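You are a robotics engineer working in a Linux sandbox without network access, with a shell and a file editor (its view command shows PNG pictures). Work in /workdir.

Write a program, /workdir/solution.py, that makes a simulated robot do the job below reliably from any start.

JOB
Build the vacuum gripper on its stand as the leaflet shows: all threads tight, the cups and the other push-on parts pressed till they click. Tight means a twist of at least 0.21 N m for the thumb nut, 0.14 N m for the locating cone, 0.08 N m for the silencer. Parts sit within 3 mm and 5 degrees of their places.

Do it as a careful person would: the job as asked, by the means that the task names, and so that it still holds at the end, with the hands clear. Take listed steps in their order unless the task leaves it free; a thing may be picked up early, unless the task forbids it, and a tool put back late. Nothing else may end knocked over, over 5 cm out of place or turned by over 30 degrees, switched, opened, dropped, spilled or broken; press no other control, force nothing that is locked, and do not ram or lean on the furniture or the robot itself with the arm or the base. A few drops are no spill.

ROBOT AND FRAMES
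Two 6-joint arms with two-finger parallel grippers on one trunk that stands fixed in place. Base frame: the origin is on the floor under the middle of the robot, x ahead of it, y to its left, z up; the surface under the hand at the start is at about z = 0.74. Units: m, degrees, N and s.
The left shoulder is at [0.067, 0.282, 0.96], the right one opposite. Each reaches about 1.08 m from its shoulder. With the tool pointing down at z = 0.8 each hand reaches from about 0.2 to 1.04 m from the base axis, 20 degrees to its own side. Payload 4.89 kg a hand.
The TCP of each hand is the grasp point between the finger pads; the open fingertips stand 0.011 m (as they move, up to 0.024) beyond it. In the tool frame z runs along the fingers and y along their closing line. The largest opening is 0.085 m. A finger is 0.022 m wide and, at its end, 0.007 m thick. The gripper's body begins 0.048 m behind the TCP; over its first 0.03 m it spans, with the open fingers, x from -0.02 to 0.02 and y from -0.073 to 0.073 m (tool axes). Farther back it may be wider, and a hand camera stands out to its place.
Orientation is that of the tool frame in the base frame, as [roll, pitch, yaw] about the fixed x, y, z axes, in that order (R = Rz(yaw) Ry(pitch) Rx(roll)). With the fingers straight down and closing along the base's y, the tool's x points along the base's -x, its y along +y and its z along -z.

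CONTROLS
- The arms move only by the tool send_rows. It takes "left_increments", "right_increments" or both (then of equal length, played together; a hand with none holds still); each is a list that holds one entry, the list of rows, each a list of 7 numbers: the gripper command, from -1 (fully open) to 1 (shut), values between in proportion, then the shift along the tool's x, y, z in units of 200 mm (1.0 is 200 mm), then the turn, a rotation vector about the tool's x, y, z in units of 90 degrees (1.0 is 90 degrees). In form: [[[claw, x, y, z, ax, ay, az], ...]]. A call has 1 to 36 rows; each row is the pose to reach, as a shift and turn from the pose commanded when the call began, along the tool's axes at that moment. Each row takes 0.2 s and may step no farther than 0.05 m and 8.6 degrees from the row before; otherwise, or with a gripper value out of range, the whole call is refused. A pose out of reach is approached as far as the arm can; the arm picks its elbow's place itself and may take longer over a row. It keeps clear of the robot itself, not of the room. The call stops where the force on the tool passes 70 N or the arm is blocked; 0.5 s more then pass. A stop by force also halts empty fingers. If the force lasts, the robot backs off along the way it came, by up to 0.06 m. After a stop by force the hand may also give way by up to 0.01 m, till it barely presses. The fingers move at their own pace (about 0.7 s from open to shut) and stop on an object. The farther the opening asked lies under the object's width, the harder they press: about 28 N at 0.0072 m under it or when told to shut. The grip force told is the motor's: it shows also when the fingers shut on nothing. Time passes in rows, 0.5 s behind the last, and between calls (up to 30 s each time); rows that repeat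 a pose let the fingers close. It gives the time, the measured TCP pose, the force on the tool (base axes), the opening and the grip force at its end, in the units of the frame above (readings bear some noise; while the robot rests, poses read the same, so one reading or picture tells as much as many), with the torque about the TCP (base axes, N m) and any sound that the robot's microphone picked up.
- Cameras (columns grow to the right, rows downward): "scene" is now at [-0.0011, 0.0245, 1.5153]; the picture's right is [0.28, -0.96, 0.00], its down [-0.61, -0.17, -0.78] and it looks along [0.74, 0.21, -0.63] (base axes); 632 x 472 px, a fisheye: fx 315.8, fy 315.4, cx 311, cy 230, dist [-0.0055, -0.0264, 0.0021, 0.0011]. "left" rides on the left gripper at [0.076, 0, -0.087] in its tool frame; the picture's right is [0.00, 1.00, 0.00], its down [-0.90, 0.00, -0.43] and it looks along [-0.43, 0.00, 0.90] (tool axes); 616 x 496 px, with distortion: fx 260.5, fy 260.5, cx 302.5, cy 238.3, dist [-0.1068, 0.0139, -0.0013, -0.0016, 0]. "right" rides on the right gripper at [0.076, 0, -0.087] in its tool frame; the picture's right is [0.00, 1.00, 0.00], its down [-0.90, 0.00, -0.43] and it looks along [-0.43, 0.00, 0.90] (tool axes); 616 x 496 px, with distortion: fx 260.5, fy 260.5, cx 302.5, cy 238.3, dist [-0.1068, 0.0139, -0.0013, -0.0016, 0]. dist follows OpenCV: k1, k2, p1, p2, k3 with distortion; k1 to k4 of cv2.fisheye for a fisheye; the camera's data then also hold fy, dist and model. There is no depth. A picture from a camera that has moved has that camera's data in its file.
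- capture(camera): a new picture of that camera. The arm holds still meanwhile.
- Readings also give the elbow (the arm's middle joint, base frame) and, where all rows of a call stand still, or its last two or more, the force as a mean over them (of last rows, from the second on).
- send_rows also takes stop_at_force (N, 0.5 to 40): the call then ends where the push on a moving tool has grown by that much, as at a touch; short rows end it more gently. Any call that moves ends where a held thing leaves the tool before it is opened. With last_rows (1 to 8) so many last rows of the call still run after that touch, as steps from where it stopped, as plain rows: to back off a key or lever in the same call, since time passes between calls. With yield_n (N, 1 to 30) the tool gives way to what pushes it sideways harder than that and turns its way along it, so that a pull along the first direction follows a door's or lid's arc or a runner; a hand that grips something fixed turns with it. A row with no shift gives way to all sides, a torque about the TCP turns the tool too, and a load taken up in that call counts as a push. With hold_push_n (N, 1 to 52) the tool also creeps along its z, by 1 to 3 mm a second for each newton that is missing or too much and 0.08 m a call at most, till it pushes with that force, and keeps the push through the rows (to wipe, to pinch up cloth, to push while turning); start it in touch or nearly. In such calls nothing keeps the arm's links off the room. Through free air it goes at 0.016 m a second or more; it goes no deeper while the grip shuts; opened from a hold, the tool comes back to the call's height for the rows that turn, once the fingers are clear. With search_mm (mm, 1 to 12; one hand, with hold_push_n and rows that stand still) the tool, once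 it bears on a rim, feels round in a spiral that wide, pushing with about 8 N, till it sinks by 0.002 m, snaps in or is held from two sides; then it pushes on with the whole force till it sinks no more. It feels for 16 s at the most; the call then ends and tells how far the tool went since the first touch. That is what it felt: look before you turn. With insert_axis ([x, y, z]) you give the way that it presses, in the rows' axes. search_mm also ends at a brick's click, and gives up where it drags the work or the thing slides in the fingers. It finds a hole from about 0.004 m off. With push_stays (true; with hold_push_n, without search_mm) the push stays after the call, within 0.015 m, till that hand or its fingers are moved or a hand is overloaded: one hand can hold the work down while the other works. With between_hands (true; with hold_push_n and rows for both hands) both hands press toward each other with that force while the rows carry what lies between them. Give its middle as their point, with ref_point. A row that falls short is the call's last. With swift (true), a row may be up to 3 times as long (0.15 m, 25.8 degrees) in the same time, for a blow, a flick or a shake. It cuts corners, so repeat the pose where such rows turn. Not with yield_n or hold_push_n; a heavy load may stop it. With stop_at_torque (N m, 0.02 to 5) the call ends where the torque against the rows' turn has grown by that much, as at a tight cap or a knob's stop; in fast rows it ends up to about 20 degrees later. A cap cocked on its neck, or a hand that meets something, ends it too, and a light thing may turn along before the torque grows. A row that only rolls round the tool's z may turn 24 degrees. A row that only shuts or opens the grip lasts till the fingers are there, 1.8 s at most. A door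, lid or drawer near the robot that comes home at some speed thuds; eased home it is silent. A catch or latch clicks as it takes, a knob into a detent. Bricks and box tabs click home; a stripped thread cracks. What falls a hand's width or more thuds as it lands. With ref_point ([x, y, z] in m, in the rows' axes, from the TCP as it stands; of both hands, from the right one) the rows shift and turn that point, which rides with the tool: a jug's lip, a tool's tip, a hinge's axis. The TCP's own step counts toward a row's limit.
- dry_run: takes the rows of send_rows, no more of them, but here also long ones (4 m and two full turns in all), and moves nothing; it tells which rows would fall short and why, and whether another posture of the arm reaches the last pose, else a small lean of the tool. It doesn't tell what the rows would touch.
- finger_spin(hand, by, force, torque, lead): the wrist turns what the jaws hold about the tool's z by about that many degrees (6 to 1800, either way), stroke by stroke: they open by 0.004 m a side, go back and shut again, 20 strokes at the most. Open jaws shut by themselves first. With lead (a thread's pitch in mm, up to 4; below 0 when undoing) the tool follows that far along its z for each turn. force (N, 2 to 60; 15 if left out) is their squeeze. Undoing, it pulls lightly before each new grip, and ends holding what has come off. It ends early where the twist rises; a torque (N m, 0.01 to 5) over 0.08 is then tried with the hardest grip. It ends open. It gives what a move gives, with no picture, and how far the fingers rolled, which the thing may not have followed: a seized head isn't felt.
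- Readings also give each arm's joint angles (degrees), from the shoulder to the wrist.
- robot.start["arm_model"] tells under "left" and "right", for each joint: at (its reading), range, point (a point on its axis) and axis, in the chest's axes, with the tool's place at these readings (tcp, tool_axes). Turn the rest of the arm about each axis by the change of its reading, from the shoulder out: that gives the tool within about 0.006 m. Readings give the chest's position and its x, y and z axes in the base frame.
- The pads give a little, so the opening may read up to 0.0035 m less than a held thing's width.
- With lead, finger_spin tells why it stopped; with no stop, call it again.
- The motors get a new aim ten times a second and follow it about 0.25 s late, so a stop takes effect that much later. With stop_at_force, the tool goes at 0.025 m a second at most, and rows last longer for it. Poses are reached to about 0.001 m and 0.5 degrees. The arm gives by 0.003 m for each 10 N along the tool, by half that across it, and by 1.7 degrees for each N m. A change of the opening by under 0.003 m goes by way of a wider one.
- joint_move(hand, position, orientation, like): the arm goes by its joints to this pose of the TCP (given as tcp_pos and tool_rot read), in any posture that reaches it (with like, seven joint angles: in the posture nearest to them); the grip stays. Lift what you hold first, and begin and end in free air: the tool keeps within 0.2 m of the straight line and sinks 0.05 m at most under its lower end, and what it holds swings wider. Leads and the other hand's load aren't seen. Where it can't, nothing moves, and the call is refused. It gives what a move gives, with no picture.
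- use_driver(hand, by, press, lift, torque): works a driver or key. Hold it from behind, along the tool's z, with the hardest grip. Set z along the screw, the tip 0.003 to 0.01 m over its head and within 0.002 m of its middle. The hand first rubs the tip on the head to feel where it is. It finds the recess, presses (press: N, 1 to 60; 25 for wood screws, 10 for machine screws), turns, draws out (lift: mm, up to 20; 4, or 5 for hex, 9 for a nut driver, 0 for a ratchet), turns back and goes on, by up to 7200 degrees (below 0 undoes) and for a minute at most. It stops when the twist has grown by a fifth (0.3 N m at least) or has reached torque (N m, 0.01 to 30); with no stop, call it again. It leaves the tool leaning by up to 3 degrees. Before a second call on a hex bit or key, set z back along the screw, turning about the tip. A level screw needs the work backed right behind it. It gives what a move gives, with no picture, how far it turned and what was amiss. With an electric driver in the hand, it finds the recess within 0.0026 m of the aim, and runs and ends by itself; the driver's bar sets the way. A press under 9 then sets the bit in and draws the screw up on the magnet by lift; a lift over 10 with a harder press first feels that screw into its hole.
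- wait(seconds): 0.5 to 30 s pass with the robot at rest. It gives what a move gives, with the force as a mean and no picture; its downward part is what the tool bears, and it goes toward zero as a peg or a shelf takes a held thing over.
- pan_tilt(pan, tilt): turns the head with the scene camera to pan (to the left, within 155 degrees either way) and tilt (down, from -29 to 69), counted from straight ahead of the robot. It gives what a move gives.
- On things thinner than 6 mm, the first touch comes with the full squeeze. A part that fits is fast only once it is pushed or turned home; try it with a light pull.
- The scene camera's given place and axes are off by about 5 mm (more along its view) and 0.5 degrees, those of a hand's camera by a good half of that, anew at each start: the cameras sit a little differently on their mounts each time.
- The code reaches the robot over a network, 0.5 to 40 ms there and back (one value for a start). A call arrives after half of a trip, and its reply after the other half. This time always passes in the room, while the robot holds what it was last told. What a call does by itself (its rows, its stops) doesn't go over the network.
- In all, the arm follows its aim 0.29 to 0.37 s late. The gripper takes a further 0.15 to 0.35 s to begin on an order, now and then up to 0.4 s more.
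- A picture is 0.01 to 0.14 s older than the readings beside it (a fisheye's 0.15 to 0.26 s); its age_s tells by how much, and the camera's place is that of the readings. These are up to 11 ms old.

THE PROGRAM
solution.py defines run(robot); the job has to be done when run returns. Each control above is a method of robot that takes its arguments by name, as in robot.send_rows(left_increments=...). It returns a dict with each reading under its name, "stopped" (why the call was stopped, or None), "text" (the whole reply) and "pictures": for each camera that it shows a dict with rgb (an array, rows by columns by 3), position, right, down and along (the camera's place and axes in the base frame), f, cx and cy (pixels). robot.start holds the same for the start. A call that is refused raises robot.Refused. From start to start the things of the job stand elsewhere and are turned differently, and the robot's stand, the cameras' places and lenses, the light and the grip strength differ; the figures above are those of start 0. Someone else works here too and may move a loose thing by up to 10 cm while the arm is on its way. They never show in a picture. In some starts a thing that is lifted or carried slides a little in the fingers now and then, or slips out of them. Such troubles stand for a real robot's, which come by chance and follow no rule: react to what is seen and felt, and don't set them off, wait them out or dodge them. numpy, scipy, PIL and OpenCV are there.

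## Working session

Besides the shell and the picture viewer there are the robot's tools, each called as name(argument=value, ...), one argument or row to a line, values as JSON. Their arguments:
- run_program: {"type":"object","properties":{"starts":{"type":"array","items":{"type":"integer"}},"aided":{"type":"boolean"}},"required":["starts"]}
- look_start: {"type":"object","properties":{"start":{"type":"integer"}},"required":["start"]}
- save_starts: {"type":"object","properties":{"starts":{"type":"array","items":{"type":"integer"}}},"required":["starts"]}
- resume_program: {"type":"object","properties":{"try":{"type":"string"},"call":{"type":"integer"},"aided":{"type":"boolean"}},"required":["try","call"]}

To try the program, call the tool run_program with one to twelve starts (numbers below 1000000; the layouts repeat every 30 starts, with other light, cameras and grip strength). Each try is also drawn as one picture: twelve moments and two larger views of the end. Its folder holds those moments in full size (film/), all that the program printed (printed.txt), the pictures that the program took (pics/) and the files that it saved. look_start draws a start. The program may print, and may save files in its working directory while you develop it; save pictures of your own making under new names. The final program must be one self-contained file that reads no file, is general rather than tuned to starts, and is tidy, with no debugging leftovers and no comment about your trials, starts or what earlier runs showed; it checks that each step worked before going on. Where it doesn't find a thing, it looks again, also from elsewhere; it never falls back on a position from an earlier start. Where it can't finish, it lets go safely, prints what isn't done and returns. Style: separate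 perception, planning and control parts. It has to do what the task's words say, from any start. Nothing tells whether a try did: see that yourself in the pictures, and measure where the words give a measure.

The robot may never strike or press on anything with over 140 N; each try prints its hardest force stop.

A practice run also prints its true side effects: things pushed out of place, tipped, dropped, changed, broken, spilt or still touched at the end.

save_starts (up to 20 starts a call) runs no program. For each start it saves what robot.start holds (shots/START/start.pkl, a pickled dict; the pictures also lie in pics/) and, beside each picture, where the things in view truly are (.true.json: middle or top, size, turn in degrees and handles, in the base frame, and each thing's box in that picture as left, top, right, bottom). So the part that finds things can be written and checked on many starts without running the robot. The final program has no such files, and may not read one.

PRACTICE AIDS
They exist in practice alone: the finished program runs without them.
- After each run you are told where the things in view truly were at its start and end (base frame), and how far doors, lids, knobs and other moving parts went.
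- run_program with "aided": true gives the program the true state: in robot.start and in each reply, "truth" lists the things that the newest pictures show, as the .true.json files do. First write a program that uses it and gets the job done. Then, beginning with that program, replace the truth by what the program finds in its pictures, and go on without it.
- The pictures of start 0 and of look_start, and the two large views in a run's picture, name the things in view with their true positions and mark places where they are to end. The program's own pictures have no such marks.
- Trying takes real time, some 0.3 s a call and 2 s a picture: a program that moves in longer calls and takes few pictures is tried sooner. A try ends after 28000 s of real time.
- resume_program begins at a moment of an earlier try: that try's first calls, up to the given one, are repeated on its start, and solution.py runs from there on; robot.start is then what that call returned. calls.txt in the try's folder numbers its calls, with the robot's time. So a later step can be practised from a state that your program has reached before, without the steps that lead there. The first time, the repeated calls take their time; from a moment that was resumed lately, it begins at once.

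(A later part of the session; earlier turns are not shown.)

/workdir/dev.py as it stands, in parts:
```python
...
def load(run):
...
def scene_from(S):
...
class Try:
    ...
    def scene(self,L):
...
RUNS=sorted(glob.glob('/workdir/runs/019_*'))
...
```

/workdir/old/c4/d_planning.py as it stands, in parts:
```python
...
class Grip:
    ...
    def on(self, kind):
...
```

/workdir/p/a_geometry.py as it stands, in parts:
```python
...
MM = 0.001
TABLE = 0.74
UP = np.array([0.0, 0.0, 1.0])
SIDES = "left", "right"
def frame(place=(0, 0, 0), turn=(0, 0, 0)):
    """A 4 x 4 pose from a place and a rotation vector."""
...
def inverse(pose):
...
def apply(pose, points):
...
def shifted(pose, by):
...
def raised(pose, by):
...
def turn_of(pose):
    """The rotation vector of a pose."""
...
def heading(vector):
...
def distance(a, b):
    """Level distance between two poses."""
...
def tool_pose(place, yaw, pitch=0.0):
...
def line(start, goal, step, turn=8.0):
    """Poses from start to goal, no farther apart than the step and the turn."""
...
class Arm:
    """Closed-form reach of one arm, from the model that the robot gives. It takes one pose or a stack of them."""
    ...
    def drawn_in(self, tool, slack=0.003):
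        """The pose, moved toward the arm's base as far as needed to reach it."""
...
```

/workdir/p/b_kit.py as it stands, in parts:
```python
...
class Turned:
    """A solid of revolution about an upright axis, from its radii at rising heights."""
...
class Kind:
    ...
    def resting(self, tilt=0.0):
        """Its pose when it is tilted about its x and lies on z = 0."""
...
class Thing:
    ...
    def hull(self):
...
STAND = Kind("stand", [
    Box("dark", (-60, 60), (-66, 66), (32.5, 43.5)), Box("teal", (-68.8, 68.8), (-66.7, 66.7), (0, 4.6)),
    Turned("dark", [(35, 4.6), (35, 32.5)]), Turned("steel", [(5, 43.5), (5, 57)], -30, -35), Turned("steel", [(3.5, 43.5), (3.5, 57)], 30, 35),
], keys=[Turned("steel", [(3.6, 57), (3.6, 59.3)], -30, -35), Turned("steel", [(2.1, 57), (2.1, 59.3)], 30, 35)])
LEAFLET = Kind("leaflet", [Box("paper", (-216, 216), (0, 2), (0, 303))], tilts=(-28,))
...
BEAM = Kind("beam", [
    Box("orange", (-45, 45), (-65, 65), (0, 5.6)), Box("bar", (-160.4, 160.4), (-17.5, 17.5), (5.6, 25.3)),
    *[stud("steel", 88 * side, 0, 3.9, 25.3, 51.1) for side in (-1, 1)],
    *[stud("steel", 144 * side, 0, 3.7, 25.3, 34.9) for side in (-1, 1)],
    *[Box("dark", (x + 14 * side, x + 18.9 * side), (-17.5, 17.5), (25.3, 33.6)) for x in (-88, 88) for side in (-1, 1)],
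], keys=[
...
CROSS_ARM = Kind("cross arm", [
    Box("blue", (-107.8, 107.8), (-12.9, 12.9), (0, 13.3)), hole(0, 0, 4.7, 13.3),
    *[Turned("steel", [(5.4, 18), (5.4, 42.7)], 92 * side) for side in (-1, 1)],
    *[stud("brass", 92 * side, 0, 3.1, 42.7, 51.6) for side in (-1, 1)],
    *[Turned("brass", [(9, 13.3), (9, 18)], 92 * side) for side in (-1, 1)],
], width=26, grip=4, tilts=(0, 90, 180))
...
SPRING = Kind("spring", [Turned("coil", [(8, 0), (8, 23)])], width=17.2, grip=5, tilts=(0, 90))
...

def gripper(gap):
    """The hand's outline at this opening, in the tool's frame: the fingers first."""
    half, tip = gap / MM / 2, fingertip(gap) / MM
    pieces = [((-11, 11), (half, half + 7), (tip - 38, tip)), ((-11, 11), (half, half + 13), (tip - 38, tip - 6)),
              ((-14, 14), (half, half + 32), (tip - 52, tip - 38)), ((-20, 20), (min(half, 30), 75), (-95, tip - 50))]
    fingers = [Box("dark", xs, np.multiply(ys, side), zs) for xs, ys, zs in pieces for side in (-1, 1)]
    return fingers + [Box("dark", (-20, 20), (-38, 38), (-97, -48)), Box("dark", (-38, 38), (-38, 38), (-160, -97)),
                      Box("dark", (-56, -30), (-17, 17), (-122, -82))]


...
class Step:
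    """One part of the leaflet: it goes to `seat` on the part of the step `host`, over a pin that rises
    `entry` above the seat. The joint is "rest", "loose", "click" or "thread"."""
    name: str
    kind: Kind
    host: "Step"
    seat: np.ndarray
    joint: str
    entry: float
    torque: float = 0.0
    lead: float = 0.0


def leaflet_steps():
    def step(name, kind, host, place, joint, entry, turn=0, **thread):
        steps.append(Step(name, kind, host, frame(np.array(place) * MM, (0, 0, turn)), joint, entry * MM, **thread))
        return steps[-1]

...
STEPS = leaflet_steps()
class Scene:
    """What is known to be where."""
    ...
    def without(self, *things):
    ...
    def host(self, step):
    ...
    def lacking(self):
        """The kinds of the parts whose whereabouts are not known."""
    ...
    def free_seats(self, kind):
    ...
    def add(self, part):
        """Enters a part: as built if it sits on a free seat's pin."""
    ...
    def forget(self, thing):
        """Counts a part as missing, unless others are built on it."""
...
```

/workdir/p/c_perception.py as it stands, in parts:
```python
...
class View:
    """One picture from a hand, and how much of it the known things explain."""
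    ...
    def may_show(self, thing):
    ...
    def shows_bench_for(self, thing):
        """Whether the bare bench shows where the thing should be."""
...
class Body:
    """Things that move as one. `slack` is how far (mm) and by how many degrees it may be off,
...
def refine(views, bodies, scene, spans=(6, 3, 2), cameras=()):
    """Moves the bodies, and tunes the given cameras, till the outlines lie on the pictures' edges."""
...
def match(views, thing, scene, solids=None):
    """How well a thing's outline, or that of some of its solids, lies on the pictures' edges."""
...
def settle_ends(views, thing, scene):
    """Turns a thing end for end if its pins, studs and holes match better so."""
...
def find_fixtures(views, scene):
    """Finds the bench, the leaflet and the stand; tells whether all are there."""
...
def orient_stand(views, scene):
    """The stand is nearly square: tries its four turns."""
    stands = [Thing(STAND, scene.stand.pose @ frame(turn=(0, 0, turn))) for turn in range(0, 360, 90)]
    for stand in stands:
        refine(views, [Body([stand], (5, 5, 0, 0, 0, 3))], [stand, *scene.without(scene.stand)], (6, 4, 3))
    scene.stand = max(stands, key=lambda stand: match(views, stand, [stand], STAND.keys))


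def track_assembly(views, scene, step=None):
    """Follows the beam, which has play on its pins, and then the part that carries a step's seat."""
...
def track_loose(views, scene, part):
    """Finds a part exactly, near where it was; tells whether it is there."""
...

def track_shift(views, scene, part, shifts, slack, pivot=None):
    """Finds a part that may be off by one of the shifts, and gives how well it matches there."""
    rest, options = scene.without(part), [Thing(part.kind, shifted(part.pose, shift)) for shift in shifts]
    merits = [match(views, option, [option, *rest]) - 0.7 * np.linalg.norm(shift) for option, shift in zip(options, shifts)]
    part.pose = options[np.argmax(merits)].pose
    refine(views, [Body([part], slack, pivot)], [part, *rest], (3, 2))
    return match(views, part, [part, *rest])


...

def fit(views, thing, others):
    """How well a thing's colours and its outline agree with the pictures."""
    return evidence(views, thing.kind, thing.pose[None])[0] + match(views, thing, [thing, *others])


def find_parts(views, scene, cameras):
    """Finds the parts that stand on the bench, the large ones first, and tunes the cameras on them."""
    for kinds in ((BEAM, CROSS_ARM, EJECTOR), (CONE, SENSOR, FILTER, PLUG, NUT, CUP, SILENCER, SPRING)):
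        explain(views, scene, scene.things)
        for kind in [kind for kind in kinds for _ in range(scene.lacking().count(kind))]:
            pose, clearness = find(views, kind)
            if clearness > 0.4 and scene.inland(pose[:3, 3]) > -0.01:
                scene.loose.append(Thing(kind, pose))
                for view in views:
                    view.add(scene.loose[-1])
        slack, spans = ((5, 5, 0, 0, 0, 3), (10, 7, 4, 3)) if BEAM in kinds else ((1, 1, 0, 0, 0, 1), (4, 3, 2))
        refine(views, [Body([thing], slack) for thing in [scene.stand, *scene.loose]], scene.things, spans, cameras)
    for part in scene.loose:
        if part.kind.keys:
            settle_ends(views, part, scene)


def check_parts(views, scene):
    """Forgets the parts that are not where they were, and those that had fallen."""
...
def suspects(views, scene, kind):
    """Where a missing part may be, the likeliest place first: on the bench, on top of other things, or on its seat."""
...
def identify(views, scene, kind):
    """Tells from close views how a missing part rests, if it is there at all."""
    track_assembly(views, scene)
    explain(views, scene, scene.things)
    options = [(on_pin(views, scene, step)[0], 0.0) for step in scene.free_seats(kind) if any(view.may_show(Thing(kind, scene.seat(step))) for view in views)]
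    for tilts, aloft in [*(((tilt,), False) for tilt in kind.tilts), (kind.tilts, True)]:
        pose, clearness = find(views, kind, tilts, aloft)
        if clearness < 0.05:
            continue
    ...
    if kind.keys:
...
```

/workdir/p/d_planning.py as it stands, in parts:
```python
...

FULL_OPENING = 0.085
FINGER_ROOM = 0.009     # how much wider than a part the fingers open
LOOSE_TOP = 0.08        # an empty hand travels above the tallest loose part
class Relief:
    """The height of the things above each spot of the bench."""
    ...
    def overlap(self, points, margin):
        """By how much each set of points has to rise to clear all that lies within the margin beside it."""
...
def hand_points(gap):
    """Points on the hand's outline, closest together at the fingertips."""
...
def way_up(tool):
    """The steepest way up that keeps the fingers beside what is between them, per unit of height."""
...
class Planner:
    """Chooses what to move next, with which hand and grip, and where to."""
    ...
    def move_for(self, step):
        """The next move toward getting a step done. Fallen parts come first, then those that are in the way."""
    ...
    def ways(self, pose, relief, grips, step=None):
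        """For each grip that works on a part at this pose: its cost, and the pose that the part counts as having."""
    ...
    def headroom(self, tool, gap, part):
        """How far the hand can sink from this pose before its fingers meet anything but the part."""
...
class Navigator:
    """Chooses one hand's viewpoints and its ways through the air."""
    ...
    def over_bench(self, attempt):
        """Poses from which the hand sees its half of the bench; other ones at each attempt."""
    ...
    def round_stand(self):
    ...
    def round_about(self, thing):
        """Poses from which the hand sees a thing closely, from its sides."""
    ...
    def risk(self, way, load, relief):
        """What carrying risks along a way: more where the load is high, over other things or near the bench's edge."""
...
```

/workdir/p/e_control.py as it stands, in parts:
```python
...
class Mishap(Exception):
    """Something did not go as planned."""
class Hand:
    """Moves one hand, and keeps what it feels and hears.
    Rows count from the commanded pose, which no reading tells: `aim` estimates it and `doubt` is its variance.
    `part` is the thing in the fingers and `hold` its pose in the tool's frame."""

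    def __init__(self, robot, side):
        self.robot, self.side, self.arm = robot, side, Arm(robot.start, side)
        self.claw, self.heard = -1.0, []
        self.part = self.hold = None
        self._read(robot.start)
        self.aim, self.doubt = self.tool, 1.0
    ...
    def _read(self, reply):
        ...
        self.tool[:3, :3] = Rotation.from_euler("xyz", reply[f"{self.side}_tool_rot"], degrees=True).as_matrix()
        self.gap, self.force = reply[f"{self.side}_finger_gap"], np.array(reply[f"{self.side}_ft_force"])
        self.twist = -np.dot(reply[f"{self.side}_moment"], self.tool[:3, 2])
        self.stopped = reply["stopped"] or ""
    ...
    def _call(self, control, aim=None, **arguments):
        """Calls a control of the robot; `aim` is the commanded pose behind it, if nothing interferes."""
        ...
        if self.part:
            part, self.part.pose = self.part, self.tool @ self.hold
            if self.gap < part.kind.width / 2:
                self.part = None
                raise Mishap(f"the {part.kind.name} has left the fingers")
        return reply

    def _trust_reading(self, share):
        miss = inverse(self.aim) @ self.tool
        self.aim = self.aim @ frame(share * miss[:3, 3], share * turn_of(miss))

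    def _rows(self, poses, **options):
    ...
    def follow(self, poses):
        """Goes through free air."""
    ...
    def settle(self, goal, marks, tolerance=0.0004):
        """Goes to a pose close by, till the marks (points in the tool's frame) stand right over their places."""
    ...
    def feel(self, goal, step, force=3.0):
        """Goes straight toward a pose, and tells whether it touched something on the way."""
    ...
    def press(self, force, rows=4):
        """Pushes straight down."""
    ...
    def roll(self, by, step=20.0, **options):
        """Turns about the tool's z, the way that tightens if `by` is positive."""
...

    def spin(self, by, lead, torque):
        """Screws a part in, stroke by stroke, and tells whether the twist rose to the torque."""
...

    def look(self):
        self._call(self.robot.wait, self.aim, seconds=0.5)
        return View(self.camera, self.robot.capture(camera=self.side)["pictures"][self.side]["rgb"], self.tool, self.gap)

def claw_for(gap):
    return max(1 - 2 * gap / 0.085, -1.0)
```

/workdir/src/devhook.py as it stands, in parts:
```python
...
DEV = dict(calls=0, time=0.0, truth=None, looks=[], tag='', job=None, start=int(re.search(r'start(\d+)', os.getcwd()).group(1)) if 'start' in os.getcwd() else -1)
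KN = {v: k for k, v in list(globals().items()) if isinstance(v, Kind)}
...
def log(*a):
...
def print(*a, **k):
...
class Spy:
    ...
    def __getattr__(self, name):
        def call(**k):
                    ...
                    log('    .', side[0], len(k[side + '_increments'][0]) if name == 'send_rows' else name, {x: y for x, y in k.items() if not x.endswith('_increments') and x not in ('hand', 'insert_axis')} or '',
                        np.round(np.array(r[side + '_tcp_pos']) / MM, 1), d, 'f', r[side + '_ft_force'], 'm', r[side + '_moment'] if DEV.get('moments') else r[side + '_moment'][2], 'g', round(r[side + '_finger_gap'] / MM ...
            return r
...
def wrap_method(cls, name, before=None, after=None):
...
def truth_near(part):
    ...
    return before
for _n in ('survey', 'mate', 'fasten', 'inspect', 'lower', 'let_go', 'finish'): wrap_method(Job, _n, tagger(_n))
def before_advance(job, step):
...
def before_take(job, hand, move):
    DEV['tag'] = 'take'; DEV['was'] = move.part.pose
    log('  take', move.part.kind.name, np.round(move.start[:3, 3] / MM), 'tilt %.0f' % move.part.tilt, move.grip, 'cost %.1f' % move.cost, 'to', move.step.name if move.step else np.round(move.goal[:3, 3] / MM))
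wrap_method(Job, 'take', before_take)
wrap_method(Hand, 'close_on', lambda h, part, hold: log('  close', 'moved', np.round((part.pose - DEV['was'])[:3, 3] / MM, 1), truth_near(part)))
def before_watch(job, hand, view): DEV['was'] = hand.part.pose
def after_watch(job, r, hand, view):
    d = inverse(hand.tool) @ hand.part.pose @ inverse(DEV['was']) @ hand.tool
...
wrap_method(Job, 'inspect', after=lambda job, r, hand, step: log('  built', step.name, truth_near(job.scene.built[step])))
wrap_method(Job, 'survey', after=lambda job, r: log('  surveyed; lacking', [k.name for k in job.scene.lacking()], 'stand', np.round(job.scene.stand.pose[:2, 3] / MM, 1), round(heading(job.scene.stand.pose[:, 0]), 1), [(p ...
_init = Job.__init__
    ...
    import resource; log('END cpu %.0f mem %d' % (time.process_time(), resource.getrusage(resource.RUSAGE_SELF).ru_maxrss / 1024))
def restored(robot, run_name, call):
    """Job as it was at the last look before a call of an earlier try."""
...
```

```bash
cd /workdir && python - <<'E'
s=open('/workdir/p/e_control.py').read()
s=s.replace('''    `part` is the thing in the fingers and `hold` its pose in the tool's frame."""''','''    `part` is the thing in the fingers, `grip` the way it was taken and `hold` its pose in the tool's frame."""''')
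s=s.replace('''        self.claw, self.heard = -1.0, []
        self.part = self.hold = None
''','''        self.claw, self.heard, self.pops = -1.0, [], []
        self.part = self.grip = self.hold = None
''')
s=s.replace('''        self.gap, self.force = reply[f"{self.side}_finger_gap"], np.array(reply[f"{self.side}_ft_force"])
''','''        self.gap, self.pinch = reply[f"{self.side}_finger_gap"], reply[f"{self.side}_gripper_force"]
''')
s=s.replace('''            part, self.part.pose = self.part, self.tool @ self.hold
            if self.gap < part.kind.width / 2:
                self.part = None
                raise Mishap(f"the {part.kind.name} has left the fingers")
        return reply
''','''            part, self.part.pose = self.part, self.tool @ self.hold
            if self.gap < self.grip.width / 2 or "left the tool" in self.stopped:
                self.part = None
                raise Mishap(f"the {part.kind.name} has left the fingers")
        if "pop" in self.heard:
            self.heard.clear()
            self.pops.append(self.tool)
            raise Mishap("a part was heard to pop off")
        return reply
''')
a=s.index('    def spin('); b=s.index('    def look(')
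s=s[:a]+'''    def spin(self, by, lead, torque, force):
        """Screws a part in, stroke by stroke, and tells whether the twist rose to the torque."""
        reply = self._call(self.robot.finger_spin, hand=self.side, by=by, lead=lead, torque=torque, force=force)
        self.claw = claw_for(self.gap)
        if "nothing" in self.stopped:
            raise Mishap("the part left the fingers while it was turned")
        return "rose to the torque" in reply["text"]

    def pause(self):
        self._call(self.robot.wait, self.aim, seconds=0.5)

    def mean_twist(self, readings):
        twists = []
        for _ in range(readings):
            self.pause()
            twists.append(self.twist)
        return np.mean(twists)

    def squeeze(self, width, force):
        """Shuts the fingers on something of this width, and makes sure that it is between them."""
        self.claw = 1.0 if force >= FULL_SQUEEZE else claw_for(width - 0.0072 * force / FULL_SQUEEZE)
        self._rows([self.aim] * (1 if force >= FULL_SQUEEZE else 6))
        if abs(self.gap - width) > 0.004 or self.pinch < force / 4:
            self.open_to(width + FINGER_ROOM)
            raise Mishap("the fingers did not close on the part as they should")

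    def close_on(self, part, grip, force):
        """Takes hold of a part; the pads centre and align it along their closing line."""
        self.squeeze(grip.width, force)
        seen, hold = inverse(self.tool) @ part.pose, inverse(grip.tool)
        hold = frame(turn=(0, turn_of(seen @ grip.tool)[1], 0)) @ hold
        self.hold = shifted(hold, apply(seen, part.kind.middle) * (1, 0, 1) - apply(hold, part.kind.middle))
        self.part, self.grip = part, grip

    def open_to(self, gap):
        self.part, self.claw = None, claw_for(gap)
        self._rows([self.aim])

'''+s[b:]
s=s.replace('''        self._call(self.robot.wait, self.aim, seconds=0.5)
        return View(''','''        self.pause()
        return View(''')
open('/workdir/p/e_control.py','w').write(s)

s=open('/workdir/p/b_kit.py').read()
s=s.replace('''    torque: float = 0.0
    lead: float = 0.0
''','''    torque: float = 0.0
    lead: float = 0.0

    @property
    def squeeze(self):
        """Parts that go on a push-on part are held lightly, so that they cannot lever it off."""
        return 15 if self.host and self.host.joint == "click" else FULL_SQUEEZE
''')
s=s.replace('''def gripper(gap):''','''FULL_OPENING, FULL_SQUEEZE = 0.085, 28


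def gripper(gap):''')
open('/workdir/p/b_kit.py','w').write(s)
s=open('/workdir/p/d_planning.py').read()
s=s.replace("FULL_OPENING = 0.085\n","")
open('/workdir/p/d_planning.py','w').write(s)
s=open('/workdir/p/e_control.py').read()
s=s.replace("2 * gap / 0.085","2 * gap / FULL_OPENING")
open('/workdir/p/e_control.py','w').write(s)
E
cat > p/f_job.py <<'E'


# ======================================================================================
# The job
# ======================================================================================

class Stuck(Exception):
    """There is no way on."""


class Job:
    """Works through the leaflet, and takes stock anew whenever it is unsure where things are."""

    MOVES, MISHAPS, DEAD_ENDS = 150, 30, 3
    RING = np.array([(math.cos(angle), math.sin(angle), 0) for angle in np.radians((0, 180, 60, 240, 120, 300))])
    PROBES = np.zeros((1, 3)), np.vstack([np.zeros(3), 0.0012 * RING]), 0.0022 * RING

    def __init__(self, robot):
        self.hands = {side: Hand(robot, side) for side in SIDES}
        self.scene = Scene()
        self.planner = Planner({side: hand.arm for side, hand in self.hands.items()}, self.scene)
        self.navigators = {hand: Navigator(hand.arm, self.scene) for hand in self.hands.values()}
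        self.done, self.unsure = [], True
        self.mishaps = self.dead_ends = 0
        self.handled = self.way_back = None

    @property
    def to_do(self):
        return [step for step in STEPS if step not in self.done]

    def work(self):
        for _ in range(self.MOVES):
            try:
                if self.unsure:
                    self.let_go()
                    self.survey()
                if not self.to_do:
                    return
                self.advance(self.to_do[0])
            except Mishap as mishap:
                self.note(mishap)
        raise Stuck("it took too many moves")

    def note(self, mishap):
        """Stops trusting what a mishap may have changed."""
        print(f"Taking stock again, because {mishap}.")
        self.scene.forget(self.handled)
        self.handled, self.unsure, self.mishaps = None, True, self.mishaps + 1
        for hand in self.hands.values():
            self.done = [step for step in self.done
                         if step.joint != "click" or all(distance(self.scene.seat(step), place) > 0.04 for place in hand.pops)]
            hand.pops.clear()
        if self.mishaps > self.MISHAPS:
            raise Stuck("too many things went wrong")

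    def advance(self, step):
        """Makes one move toward getting a step done."""
        move = self.planner.move_for(step)
        self.dead_ends = 0 if move else self.dead_ends + 1
        if move is None:
            raise (Stuck if self.dead_ends >= self.DEAD_ENDS else Mishap)(f"no way was found to fit the {step.name}")
        hand, self.handled = self.hands[move.grip.side], move.part
        if self.take(hand, move):
            if move.step:
                self.build(hand, move)
            else:
                self.set_down(hand, move)
        self.handled = None

    # Looking round

    def survey(self):
        """Finds all things, from new viewpoints as long as one is missing."""
        for attempt in range(3):
            views = [view for hand, navigator in self.navigators.items() for view in self.tour(hand, navigator.over_bench(attempt))]
            if self.scene.stand is None:
                if not find_fixtures(views, self.scene):
                    continue
                views += self.circle_stand()
                orient_stand(views, self.scene)
                find_parts(views, self.scene, [hand.camera for hand in self.hands.values()])
            elif attempt == 0:
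                views += self.circle_stand()
                check_parts(views, self.scene)
                self.done = [step for step in self.done if step in self.scene.built]
            for kind in self.scene.lacking():
                any(map(self.examine, suspects(views, self.scene, kind)))
            if not self.scene.lacking():
                break
        if self.scene.stand is None:
            raise Stuck("the stand was not found")
        self.unsure = self.planner.site_clear = False

    def tour(self, hand, poses):
        views = []
        for pose in poses:
            self.travel(hand, pose, FULL_OPENING)
            views.append(hand.look())
        return views

    def circle_stand(self):
        return [view for hand, navigator in reversed(self.navigators.items()) for view in self.tour(hand, navigator.round_stand())]

    def look_closely(self, thing):
        hand = max(self.hands.values(), key=lambda hand: hand.arm.slack(tool_pose(thing.middle, 0)))
        return self.tour(hand, self.navigators[hand].round_about(thing))

    def examine(self, suspect):
        """Looks closely at what may be a missing part, and tells whether it is one."""
        self.scene.loose.append(suspect)
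        try:
            views = self.look_closely(suspect)
        finally:
            self.scene.forget(suspect)
        part = identify(views, self.scene, suspect.kind)
        if part:
            self.scene.add(part)
        return part is not None

    def look(self, hand):
        """Takes a picture, and notes if a loose part in it has been moved."""
        view = hand.look()
        self.unsure |= any(part is not hand.part and view.shows_bench_for(part) for part in self.scene.loose)
        return view

    # Getting about

    def travel(self, hand, goal, gap=None):
        """Brings a hand to a pose, with the other one out of the way."""
        for other, navigator in self.navigators.items():
            if other is not hand and distance(other.aim, navigator.parking) > 0.02:
                self.fly(other, navigator.parking)
        self.fly(hand, goal, gap)

    def fly(self, hand, goal, gap=None):
        route = self.navigators[hand].route(hand.aim, goal, gap or hand.gap, hand.part, hand.hold)
        hand.claw = claw_for(gap) if gap else hand.claw
        hand.follow(route)

    @staticmethod
    def clearance(tool, gap, part):
        """How far the tool has to rise for its fingertips to be over a part."""
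        return part.hull[:, 2].max() + 0.008 - apply(tool, hand_points(gap))[:, 2].min()

    @staticmethod
    def rise(hand, by):
        hand.follow(list(hand.arm.drawn_in(line(hand.aim, raised(hand.aim, by), 0.02))))

    def let_go(self):
        """Puts back what a hand still carries, and lifts the hands clear."""
        for hand in self.hands.values():
            if hand.part and self.way_back is not None:
                goal, self.way_back = self.way_back, None
                self.lower(hand, goal)
            if hand.grip and hand.pinch > 2:
                hand.open_to(hand.grip.opening)
            if hand.aim[2, 3] < TABLE + 0.19:
                self.rise(hand, TABLE + 0.2 - hand.aim[2, 3])

    def finish(self):
        """Leaves the hands empty and clear."""
        for _ in range(3):
            try:
                self.let_go()
                for hand, navigator in self.navigators.items():
                    self.fly(hand, navigator.parking)
                return
            except Mishap as mishap:
                print(f"While clearing the hands, {mishap}.")

    # Moving the parts

    def take(self, hand, move):
        """Grips a part. Tells False if things have changed, so that the move has to be planned anew."""
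        part, grip, believed = move.part, move.grip, move.part.pose
        tool, loose = move.start @ grip.tool, part in self.scene.loose
        lift = self.clearance(tool, grip.opening, part) + max(TABLE + LOOSE_TOP - part.hull[:, 2].max() - 0.008, 0)
        self.travel(hand, hand.arm.drawn_in(raised(tool, lift)), grip.opening)
        views = [self.look(hand)]
        if loose and not track_loose(views, self.scene, part):
            raise Mishap(f"the {part.kind.name} is not where it was")
        shift = part.middle - apply(believed, part.kind.middle)
        start = shifted(move.start, shift) if part.kind.round and part.standing else part.pose @ inverse(believed) @ move.start
        if self.unsure or np.linalg.norm(apply(start, part.kind.hull) - apply(move.start, part.kind.hull), axis=1).max() > 0.004:
            self.planner.site_clear = False
            return False
        self.way_back = None if not loose else start if part.standing else move.goal
        part.pose, tool = start, start @ grip.tool
        hand.settle(hand.arm.drawn_in(shifted(tool, way_up(tool) * self.clearance(tool, grip.opening, part)), 0.001), [(0, 0, 0)], 0.0012)
        if hand.feel(tool, 0.005, 4) and hand.tool[2, 3] > tool[2, 3] + 0.003:
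            self.planner.failed.append((hand.side, tool))
            raise Mishap(f"the fingers met something on their way to the {part.kind.name}")
        hand.heard.clear()
        hand.close_on(part, grip, move.step.squeeze if move.step else FULL_SQUEEZE)
        return True

    def watch_load(self, hand, view, sideways=False):
        """Finds how far the carried part has slid in the fingers."""
        part, slack = hand.part, (0.4, 0.2, 1, 0.3, 1.5, 0.3)
        track_shift([view], self.scene, part, np.arange(-0.014, 0.0021, 0.001)[:, None] * UP, slack, hand.tool)
        if sideways:
            track_shift([view], self.scene, part, np.arange(-0.006, 0.0061, 0.002)[:, None] * hand.tool[:3, 0], slack, hand.tool)
        hand.hold = inverse(view.tool) @ part.pose

    def release(self, hand, pose):
        """Opens the fingers and lifts them off the part, which is left at this pose."""
        part = hand.part or self.handled
        hand.open_to(hand.grip.opening)
        part.pose = pose
        self.rise(hand, self.clearance(hand.aim, hand.grip.opening, part))

    def lower(self, hand, goal):
        """Puts the carried part on the bench."""
        part = hand.part
        self.travel(hand, hand.arm.drawn_in(raised(goal, 0.025) @ inverse(hand.hold)))
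        self.watch_load(hand, self.look(hand))
        tool = goal @ inverse(hand.hold)
        if hand.feel(raised(tool, 0.008), 0.005, 4) and hand.tool[2, 3] > tool[2, 3] + 0.015:
            raise Mishap(f"the spot for the {part.kind.name} is taken")
        hand.feel(raised(tool, -min(0.003, self.planner.headroom(tool, hand.gap, part) - 0.001)), 0.0015)
        self.release(hand, shifted(goal, (part.pose - goal)[:3, 3] * (1, 1, 0)))

    def set_down(self, hand, move):
        """Moves a part to a spot on the bench. One that had fallen is then examined anew, with all that it lay on."""
        self.lower(hand, move.goal)
        if not Thing(move.part.kind, move.start).standing:
            self.scene.forget(move.part)
            self.unsure = True
        elif not track_loose([self.look(hand)], self.scene, move.part):
            raise Mishap(f"the {move.part.kind.name} did not stay where it was put")

    # Joining the parts

    def build(self, hand, move):
        step, part = move.step, move.part
        fresh = step not in self.scene.built
        if fresh:
            self.mate(hand, move)
        if step.joint == "thread":
            self.screw(hand, step)
        elif step.joint == "click":
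            self.click(hand, step, fresh)
        else:
            self.push_home(hand, step)
        seat = self.scene.seat(step)
        self.release(hand, seat @ frame(turn=(0, 0, heading((inverse(seat) @ part.pose)[:, 0]))))
        self.inspect(hand, step)
        self.done.append(step)

    def mate(self, hand, move):
        """Brings the carried part over its pin and slips it on, feeling round for the pin if need be."""
        step, part = move.step, move.part
        turn = inverse(self.scene.seat(step)) @ move.goal
        turn[:3, 3] = 0
        marks = [(0, 0, 0)] if part.kind.round else [(-0.04, 0, 0), (0.04, 0, 0)]
        for attempt, probes in enumerate(self.PROBES):
            over = hand.arm.drawn_in(raised(self.scene.seat(step) @ turn, step.entry + 0.02) @ inverse(hand.hold), 0.001)
            if attempt:
                hand.follow([over])
            else:
                self.travel(hand, over)
            view = self.look(hand)
            track_assembly([view], self.scene, step)
            self.watch_load(hand, view, attempt > 0)
            seated, rim = self.scene.seat(step) @ turn @ inverse(hand.hold), step.entry
            depth = min(0.002, self.planner.headroom(seated, hand.gap, part) - 0.001)
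            if hand.feel(raised(seated, rim + 0.003), 0.004) and self.height(hand, step) > rim + 0.004:
                continue
            for probe in probes:
                hand.settle(raised(shifted(seated, probe), rim + 0.002), apply(hand.hold, marks))
                hand.heard.clear()
                hand.feel(raised(shifted(seated, probe), -depth), 0.0015)
                if self.height(hand, step) > step.entry - 0.0025:
                    hand.press(4)
                if self.height(hand, step) < step.entry - 0.0025:
                    self.scene.loose.remove(part)
                    self.scene.built[step], self.way_back = part, None
                    return
                rim = max(step.entry, self.height(hand, step))
                hand.follow([raised(hand.aim, 0.003)])
        raise Mishap(f"the {step.name} did not go on its pin")

    def height(self, hand, step):
        """How far the carried part is above its seat."""
        return (hand.tool @ hand.hold - self.scene.seat(step))[2, 3]

    def push_home(self, hand, step):
        """Takes a part that only rests as far down its pin as the fingers can follow."""
        for _ in range(4):
            depth = min(self.height(hand, step), self.planner.headroom(hand.tool, hand.gap, hand.part) - 0.001)
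            if depth > 0.002:
                hand.feel(raised(hand.aim, -depth), 0.0015, 5)
        if step.joint == "rest":
            hand.press(10)

    @staticmethod
    def click(hand, step, fresh):
        """Presses ever harder till a part clicks. One that was on its pin before may have clicked already."""
        for force in (5, 9, 14, 20):
            if "snap" not in hand.heard:
                hand.press(force)
        if fresh and "snap" not in hand.heard:
            raise Mishap(f"the {step.name} did not click")

    def screw(self, hand, step):
        """Starts the thread under a light push, runs the part down and tightens it."""
        if self.height(hand, step) > 0.003:
            hand.press(4)
            hand.roll(hand.arm.roll(hand.aim) + 160, 15, hold_push_n=4)
        hand.open_to(hand.grip.opening)
        hand.roll(hand.arm.roll(hand.aim) - 60)
        turns = step.entry / MM / step.lead
        if not any(hand.spin(1080, step.lead, 0.065, 12) for _ in range(math.ceil(turns / 3) + 1)):
            raise Mishap(f"the {step.name} did not come down its thread")
        hand.roll(hand.arm.roll(hand.aim) - 90)
        if not self.tighten(hand, step):
            raise Mishap(f"the {step.name} did not get tight")

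    @staticmethod
    def tighten(hand, step):
        """Turns on in small steps, with a harder grip if the pads slip, and tells whether the twist is safely that of tight."""
        idle = hand.mean_twist(10)
        for force in range(step.squeeze, FULL_SQUEEZE + 1, 6):
            hand.squeeze(hand.grip.width, force)
            for _ in range(16):
                hand.roll(3)
                if hand.twist - idle > step.torque and hand.mean_twist(8) - idle > 1.2 * step.torque + 0.02:
                    return True
        return hand.mean_twist(20) - idle > step.torque + 0.02

    def inspect(self, hand, step):
        """Makes sure by eye that a part sits on its seat."""
        part, views = self.scene.built[step], [self.look(hand)]
        if not is_seated(views, self.scene, step):
            views += self.look_closely(part)
            if not is_seated(views, self.scene, step):
                raise Mishap(f"the {step.name} is not seen on its seat")
        if not part.kind.round:
            refine(views, [Body([part], (0.5, 0.5, 0, 0, 0, 2), part.pose)], self.scene.things, (6, 4, 2))


def run(robot):
    job = Job(robot)
    try:
        job.work()
    except Stuck as reason:
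        print(f"Stopping, because {reason}.")
    job.finish()
    print("Not done: " + ", ".join(step.name for step in job.to_do) + "." if job.to_do else "The gripper is built.")
E
python - <<'E'
s=open('/workdir/p/c_perception.py').read()
a=s.index('def track_shift'); b=s.index('def fit(')
s=s[:a]+'''def track_shift(views, others, part, shifts, slack, pivot):
    """Finds a part that may be off by one of the shifts."""
    options = [Thing(part.kind, shifted(part.pose, shift)) for shift in shifts]
    merits = [match(views, option, [option, *others]) - 0.7 * np.linalg.norm(shift) for option, shift in zip(options, shifts)]
    part.pose = options[np.argmax(merits)].pose
    refine(views, [Body([part], slack, pivot)], [part, *others], (3, 2))


def on_pin(views, others, step, seat):
    """A step's part as it is seen on its pin, at whatever height."""
    part = Thing(step.kind, seat)
    track_shift(views, others, part, np.arange(-0.002, step.entry + 0.002, 0.001)[:, None] * UP, (0.5, 0.5, 1, 2, 2, 2), seat)
    return part


def is_seated(views, scene, step):
    track_assembly(views, scene)
    home, others = scene.built[step].pose, scene.without(scene.built[step])
    seen = on_pin(views, others, step, home)
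    off = np.linalg.norm((seen.pose - home)[:3, 3])
    return match(views, seen, [seen, *others]) > 0.2 and seen.tilt < 4 and off < (0.005 if step.kind is SPRING else 0.003)


'''+s[b:]
s=s.replace('''    options = [(on_pin(views, scene, step)[0], 0.0) for step in scene.free_seats(kind) if any(view.may_show(Thing(kind, scene.seat(step))) for view in views)]
''','''    options = [(on_pin(views, scene.things, step, scene.seat(step)), 0.0) for step in scene.free_seats(kind)[:1]]
''')
open('/workdir/p/c_perception.py','w').write(s)
s=open('/workdir/p/f_job.py').read()
s=s.replace("track_shift([view], self.scene, part,","track_shift([view], self.scene.without(part), part,")
open('/workdir/p/f_job.py','w').write(s)

s=open('/workdir/src/devhook.py').read()
s=s[:s.index('def restored')]
s=s.replace("for _n in ('survey', 'mate', 'fasten', 'inspect', 'lower', 'let_go', 'finish')","for _n in ('survey', 'mate', 'screw', 'push_home', 'inspect', 'lower', 'let_go', 'finish', 'examine')")
s=s.replace("move.grip, 'cost","(move.grip.side, move.grip.tilt, move.grip.turn, move.grip.pitch), 'cpu %.0f' % time.process_time(), 'cost")
s=s.replace("else np.round(move.goal[:3, 3] / MM))","else (np.round(move.goal[:3, 3] / MM), round(Thing(move.part.kind, move.goal).tilt)))")
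s=s.replace("lambda h, part, hold: log('  close'","lambda h, part, *a: log('  close'")
s=s.replace("def before_watch(job, hand, view):","def before_watch(job, hand, view, *a):").replace("def after_watch(job, r, hand, view):","def after_watch(job, r, hand, view, *a):")
s=s.replace("*([] if not DEV.get('moments') else ['N', r[side + '_gripper_force']])","'N', r[side + '_gripper_force']")
s=s.replace("if p.tilt > 5]))","if not p.standing]))")
s+='''
_on_pin = on_pin
def on_pin(views, others, step, seat):
    seen = _on_pin(views, others, step, seat); off = inverse(seat) @ seen.pose
    log('  on_pin', step.name, len(views), 'match %.2f' % match(views, seen, [seen, *others]), np.round(off[:3, 3] / MM, 1), np.round(turn_of(off), 1))
    return seen
_identify = identify
def identify(views, scene, kind):
    part = _identify(views, scene, kind)
    log('  identified', kind.name, part and (np.round(part.middle / MM), 'tilt %.0f' % part.tilt, part.standing, 'fit %.2f' % fit(views, part, scene.things), truth_near(part)), 'cpu %.0f' % time.process_time())
    return part
wrap_method(Job, 'examine', lambda job, s: log('  suspect', s.kind.name, np.round(s.middle / MM), 'tilt %.0f' % s.tilt, 'cpu %.0f' % time.process_time()))
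wrap_method(Hand, 'mean_twist', after=lambda h, r, n: log('  twist', n, round(r, 3)))
'''
open('/workdir/src/devhook.py','w').write(s)
E
cat > t3.py <<'E'
from dev import *
for run in [(RUNS+['runs/018_start1'])[int(i)] for i in sys.argv[1].split(',')]:
    views,cams,T,st=load(run); t0=time.time(); sc=Scene()
    ok=find_fixtures([v for v in views if v.name!='cal'],sc); orient_stand(views,sc)
    find_parts(views,sc,cams); lack=sc.lacking()
    err=max((min(distance(t.pose,f.pose) for f in sc.loose if f.kind is t.kind)*1000,t.kind.name) for t in T)
    keyed=[round(t.pose[:,0]@f.pose[:,0]) for t in T for f in sc.loose if f.kind is t.kind and t.kind.keys]
    print(run[-2:],ok,[k.name for k in lack],'%.1f %s'%err,keyed,'stand',sc.stand.pose[:2,3]*1000,round(heading(sc.stand.pose[:,0]),1),'leaflet',sc.fixtures[0].pose[:2,3],round(heading(sc.fixtures[0].pose[:,0])),'gone',sum(v.shows_bench_for(p) for v in views for p in sc.loose),'%.0fs'%(time.time()-t0),end=' ')
    T_=lambda t:t and (KN[t.kind],t.pose.copy())
    pickle.dump((dict(bench=(sc.bench.kind.high,sc.bench.pose),stand=T_(sc.stand),fixtures=[T_(t) for t in sc.fixtures],loose=[T_(t) for t in sc.loose],built={}),st),open(f'v/scene{run[-2:]}.pkl','wb'))
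    n=len(sc.loose); check_parts(views,sc); print('kept',len(sc.loose),n)
E
(python t3.py 0,1,2,3,4 > o1.txt 2>&1 &) ; python t3.py 5,6,7,8,9 > o2.txt 2>&1; sleep 10; cat o1.txt o2.txt
```

```text
32 True [] 1.3 cone [1, 1] stand [854.98 -49.98] -89.9 leaflet [ 1.08 -0.03] -88 gone 0 27s kept 20 20
33 True [] 0.8 ejector [1, 1] stand [854.97 -50.12] -90.0 leaflet [ 1.12 -0.08] -90 gone 0 28s kept 20 20
35 True [] 0.8 thumb nut [1, 1] stand [854.95 100.08] -90.0 leaflet [1.07 0.03] -97 gone 0 25s kept 20 20
37 True [] 1.2 filter [1, 1] stand [854.92 150.13] 90.0 leaflet [1.04 0.02] -86 gone 0 26s kept 20 20
40 True [] 0.9 sensor [1, 1] stand [855.05 -49.92] -89.9 leaflet [ 1.06 -0.13] -92 gone 0 27s kept 20 20
43 True [] 1.6 spring [1, 1] stand [855.   100.16] -90.0 leaflet [1.1  0.02] -91 gone 0 27s kept 20 20
46 True [] 0.8 silencer [1, 1] stand [854.92  50.04] -90.0 leaflet [ 1.09 -0.05] -100 gone 0 27s kept 20 20
49 True [] 1.4 silencer [1, 1] stand [854.96  49.93] 90.1 leaflet [1.1  0.16] -85 gone 0 25s kept 20 20
52 True [] 1.3 cup [1, 1] stand [855.03 -50.12] -89.9 leaflet [ 1.12 -0.12] -89 gone 0 29s kept 20 20
57 True [] 0.8 spring [1, 1] stand [855.   150.23] -89.9 leaflet [1.11 0.26] -94 gone 0 24s kept 20 20
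```

```bash
cd /workdir && python - <<'E'
s=open('/workdir/p/b_kit.py').read()
s=s.replace('''    Turned("dark", [(35, 4.6), (35, 32.5)]), Turned("steel", [(5, 43.5), (5, 57)], -30, -35), Turned("steel", [(3.5, 43.5), (3.5, 57)], 30, 35),
], keys=[Turned("steel", [(3.6, 57), (3.6, 59.3)], -30, -35), Turned("steel", [(2.1, 57), (2.1, 59.3)], 30, 35)])''','''    Turned("dark", [(35, 4.6), (35, 32.5)]),
], keys=[Turned("steel", [(radius, 43.5), (radius, 57), (radius - 1.4, 57), (radius - 1.4, 59.3)], x, y) for radius, x, y in ((5, -30, -35), (3.5, 30, 35))])''')
open('/workdir/p/b_kit.py','w').write(s)
s=open('/workdir/p/c_perception.py').read()
s=s.replace('''    for part in scene.loose:
        if part.kind.keys:
            settle_ends(views, part, scene)
''','''    for thing in [scene.stand, *scene.loose]:
        if thing.kind.keys:
            settle_ends(views, thing, scene)
''')
s=s.replace('''"""The stand is nearly square: tries its four turns."""''','''"""The stand is nearly square: its pins tell along which side the beam goes."""''').replace("for turn in range(0, 360, 90)]","for turn in (0, 90)]")
open('/workdir/p/c_perception.py','w').write(s)
s=open('/workdir/t3.py').read()
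s=s.replace("    T_=lambda","    print([round(match(views,t,[t,*sc.without(sc.stand)],STAND.keys),2) for t in [Thing(STAND,sc.stand.pose@frame(turn=(0,0,a))) for a in (0,180,90,270)]],end=' ')\n    T_=lambda")
open('/workdir/t3.py','w').write(s)
E
(python t3.py 0,1,2,3,4 > o1.txt 2>&1 &) ; python t3.py 5,6,7,8,9 > o2.txt 2>&1; sleep 10; cat o1.txt o2.txt | sed 's/np.float64//g'
```

```text
32 True [] 1.4 silencer [1, 1] stand [854.9  -49.99] -90.0 leaflet [ 1.08 -0.03] -88 gone 0 25s [(0.45), (0.15), (0.0), (0.0)] kept 20 20
33 True [] 0.8 ejector [1, 1] stand [854.92 -50.11] -90.0 leaflet [ 1.12 -0.08] -90 gone 0 26s [(0.43), (0.13), (0.0), (0.0)] kept 20 20
35 True [] 0.8 thumb nut [1, 1] stand [854.94 100.09] -90.0 leaflet [1.07 0.03] -97 gone 0 25s [(0.41), (0.12), (0.0), (0.0)] kept 20 20
37 True [] 1.2 filter [1, 1] stand [854.91 150.13] -90.0 leaflet [1.04 0.02] -86 gone 0 26s [(0.37), (0.1), (0.0), (0.0)] kept 20 20
40 True [] 1.0 sensor [1, 1] stand [855.01 -49.92] -89.9 leaflet [ 1.06 -0.13] -92 gone 0 22s [(0.45), (0.14), (0.0), (0.0)] kept 20 20
43 True [] 1.6 spring [1, 1] stand [854.97 100.17] -90.0 leaflet [1.1  0.02] -91 gone 0 26s [(0.43), (0.13), (0.0), (0.0)] kept 20 20
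46 True [] 0.8 silencer [1, 1] stand [854.87  50.05] -90.0 leaflet [ 1.09 -0.05] -100 gone 0 27s [(0.46), (0.13), (0.0), (0.0)] kept 20 20
49 True [] 1.3 silencer [1, 1] stand [854.94  49.93] -89.9 leaflet [1.1  0.16] -85 gone 0 25s [(0.39), (0.13), (0.0), (0.0)] kept 20 20
52 True [] 1.3 cup [1, 1] stand [855.03 -50.1 ] -89.9 leaflet [ 1.12 -0.12] -89 gone 0 24s [(0.42), (0.14), (0.0), (0.0)] kept 20 20
57 True [] 0.9 spring [1, 1] stand [854.98 150.21] -89.9 leaflet [1.11 0.26] -94 gone 0 19s [(0.47), (0.11), (0.0), (0.0)] kept 20 20
```

```bash
cd /workdir && cat > t4.py <<'E'
from dev import *
fall=len(sys.argv)>2
for name in sys.argv[1].split(','):
    S,st=pickle.load(open(f'v/scene{name}.pkl','rb')); sc=scene_from(S); arms={s:Arm(st,s) for s in SIDES}; pl=Planner(arms,sc); nav={s:Navigator(arms[s],sc) for s in SIDES}
    t0=time.process_time(); tr=0; out=[]; rng=np.random.default_rng(int(name)); risk=0; rows=0; fell=set(); ways=[]
    for step in STEPS:
        for k in range(14):
            if fall and step not in fell and step.kind not in (BEAM,CROSS_ARM):
                fell.add(step); part=next(p for p in sc.loose if p.kind is step.kind)
                for _ in range(200):
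                    tilt=rng.choice(step.kind.tilts[1:]); place=np.array([rng.uniform(.66,1.0),sc.stand.pose[1,3]+rng.uniform(-.4,.3),TABLE])
                    t=Thing(part.kind,frame(place,(0,0,rng.uniform(0,360)))@part.kind.resting(tilt))
                    if Relief(sc.without(part)).overlap(t.footprint,0.004)<0: break
                part.pose=t.pose; out.append(f'\n  [{part.kind.name} {tilt} at {place[0]:.2f},{place[1]-sc.stand.pose[1,3]:.2f}]')
            t1=time.process_time(); m=pl.move_for(step); dt=time.process_time()-t1
            if m is None:
                out.append('STUCK:'+step.name)
                bad=[p for p in sc.loose if p.kind is step.kind]; p=min(bad,key=lambda p:p.standing); sc.loose.remove(p); p.pose=sc.seat(step); sc.built[step]=p; break
            g=m.grip; out.append(f'{m.part.kind.name[:4]}:{g.side[0]}{g.pitch}'+('' if m.step else f'>{Thing(g.kind,m.goal).tilt:.0f}')+(f'({dt:.0f}s)' if dt>3 else ''))
            t1=time.process_time(); hold=inverse(g.tool); goal=arms[g.side].drawn_in(raised(m.goal,(m.step.entry+.02) if m.step else .025)@g.tool,.001)
            r=np.array(nav[g.side].route(m.start@g.tool,goal,g.width,m.part,hold)); tr+=time.process_time()-t1
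            risk+=nav[g.side].risk(r,apply(hold,g.kind.hull),Relief(sc.without(m.part))); rows+=len(r); ways.append(r@hold)
            assert abs(arms[g.side].roll(r)).max()<175 and arms[g.side].slack(r).min()>-0.001,(abs(arms[g.side].roll(r)).max(),arms[g.side].slack(r).min())
            m.part.pose=m.goal
            if len(ways)==1: first=Relief(sc.things).heights
            if m.step: m.part.pose=raised(m.goal,(sc.seat(step)-m.goal)[2,3]); sc.loose.remove(m.part); sc.built[step]=m.part; break
        else: out.append('LOOP'); break
    print(name,len(ways),'moves, cpu %.0f routes %.0f risk %.1f rows %d'%(time.process_time()-t0,tr,risk,rows),' '.join(out))
    im=cv2.cvtColor(np.clip((np.maximum(first,Relief(sc.things).heights)-TABLE)*1500+40*(first>TABLE+.001),0,255).astype(np.uint8),cv2.COLOR_GRAY2BGR)
    for w in ways:
        for a,b in zip(w,w[1:]):
            h=(a[2,3]-TABLE)/.15; P=[tuple(((p[:2,3]-Relief.CORNER)/Relief.CELL).astype(int)[::-1].tolist()) for p in (a,b)]; cv2.line(im,*P,(0,int(255*(1-h)),int(min(255,400*h))),1)
    cv2.imwrite(f'v/route{name}.png',cv2.resize(im[130:480,100:850][::-1,::-1],None,fx=1.3,fy=1.3))
E
(python t4.py 32,33,35,37,40 > o1.txt 2>&1 &) ; python t4.py 43,46,49,52,57 > o2.txt 2>&1; sleep 15; cat o1.txt o2.txt
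```

```text
32 23 moves, cpu 29 routes 10 risk 65.0 rows 572 cup:r0>0(4s) beam:l15 cros:l20 cros:l0 thum:r0 thum:r0>0 thum:l0 ejec:r0 sile:r0 filt:r5 plug:r10 sens:r0 cone:r0 cone:r30>0 cone:l0 spri:r10 spri:r0 spri:l20 spri:l0 cup:r10 cup:r0 cup:r25 cup:r0
33 23 moves, cpu 32 routes 11 risk 63.5 rows 568 sile:r0>0(3s) spri:r0>0 beam:r5 cros:l20 cros:l0 thum:r0 thum:l0 ejec:r35 sile:r0 filt:r15 plug:r10 sens:r0 cone:r0 cone:r0>0 cone:l0 spri:r10 spri:r0 spri:l20 spri:r0 cup:r10 cup:r0 cup:r25 cup:r0
35 24 moves, cpu 29 routes 12 risk 72.7 rows 589 cup:r0>0 beam:l-5 cros:l5 cros:l0 thum:r0 thum:r5>0 thum:l0 ejec:r25 sile:r5>0 sile:l0 filt:r10 plug:l0 sens:r5 cone:r0 cone:r0>0 cone:l0 spri:r20 spri:l20 spri:l10 spri:r10 cup:r0 cup:l20 cup:l10 cup:r20
37 28 moves, cpu 42 routes 13 risk 78.7 rows 602 ejec:r-5>0(4s) spri:r0>0(4s) spri:r0>0(3s) beam:l-5 cros:l0 cros:l0 thum:l20>0 thum:l0 thum:r0>0 thum:l0 ejec:l0 sile:r0>0 sile:l0 filt:r30 plug:l15 sens:r10 cone:l0 cone:r0>0 cone:l0 spri:l15 spri:r0 spri:l0 spri:l5 cup:l25 cup:r20 cup:l0 cup:r15>0 cup:l5
40 23 moves, cpu 26 routes 11 risk 72.6 rows 597 beam:l-10(3s) cros:l20 cros:l0 thum:r0 thum:r20>0 thum:l0 ejec:r20 sile:r0 filt:r0 plug:r10 sens:r0 cone:r-20>0 cone:r0 cone:r0>0 cone:l0 spri:r15 spri:r0 spri:l20 spri:r0 cup:r10 cup:r0 cup:r25 cup:r0
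43 29 moves, cpu 46 routes 14 risk 79.0 rows 665 ejec:l30>0 cone:r0>0 thum:l5>0 thum:r15>0 spri:l5>0 spri:r0>0 beam:l-5 cros:l5 cros:l0 thum:r0 thum:l0 ejec:l0 sile:r0>0 sile:l0 filt:r15 plug:r30>0 plug:l0 sens:r5 cone:r0 cone:r5>0 cone:l0 spri:r0 spri:l20 spri:l10 spri:r10 cup:r0 cup:r25 cup:l25 cup:r10
46 28 moves, cpu 44 routes 13 risk 74.9 rows 634 cone:r0>0(4s) sens:r10>0(3s) thum:l25>0 spri:l0>0(3s) beam:l-5(3s) cros:l10 cros:l0 thum:r0 thum:r0>0 thum:l0 ejec:r15 sile:r0>0 sile:l0 filt:l5 plug:r0>0 plug:l5 sens:r0 cone:r0 cone:r0>0 cone:l0 spri:r10 spri:l30 spri:l10 spri:l0 cup:r0 cup:r20 cup:l10 cup:r5
49 27 moves, cpu 38 routes 13 risk 74.8 rows 616 filt:r0>0(3s) thum:r20>0 spri:l5>0 beam:l0 cros:l10 cros:l0 thum:r0 thum:r0>0 thum:l0 ejec:r-15 sile:r40>0 sile:l0 filt:r5 plug:l25>0 plug:l5 sens:r0 cone:r0 cone:r0>0 cone:l0 spri:r20 spri:l0 spri:l0 spri:l10 cup:r20 cup:l0 cup:r5 cup:l10
52 25 moves, cpu 33 routes 12 risk 67.4 rows 618 filt:r20>0(3s) thum:r0>0 spri:l20>0 beam:l15 cros:l20 cros:l0 thum:r0 thum:r5>0 thum:l0 ejec:r0 sile:r0 filt:r0 plug:r10 sens:r0 cone:r0 cone:r15>0 cone:l0 spri:r10 spri:r10 spri:l20 spri:l0 cup:r0 cup:r10 cup:r25 cup:r0
57 28 moves, cpu 36 routes 12 risk 68.5 rows 593 sile:l5>0 spri:l0>0 spri:l5>0 beam:l-5 cros:l0 cros:l0 thum:r0>0 thum:l0 thum:r25>0 thum:l0 ejec:r30 sile:l0 filt:r25 plug:r0>0 plug:l0 sens:r10 cone:r0 cone:r0>0 cone:l0 spri:r35 spri:l0 spri:l0 spri:l5 cup:r30 cup:l0 cup:r20 cup:r0>0 cup:l5
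```

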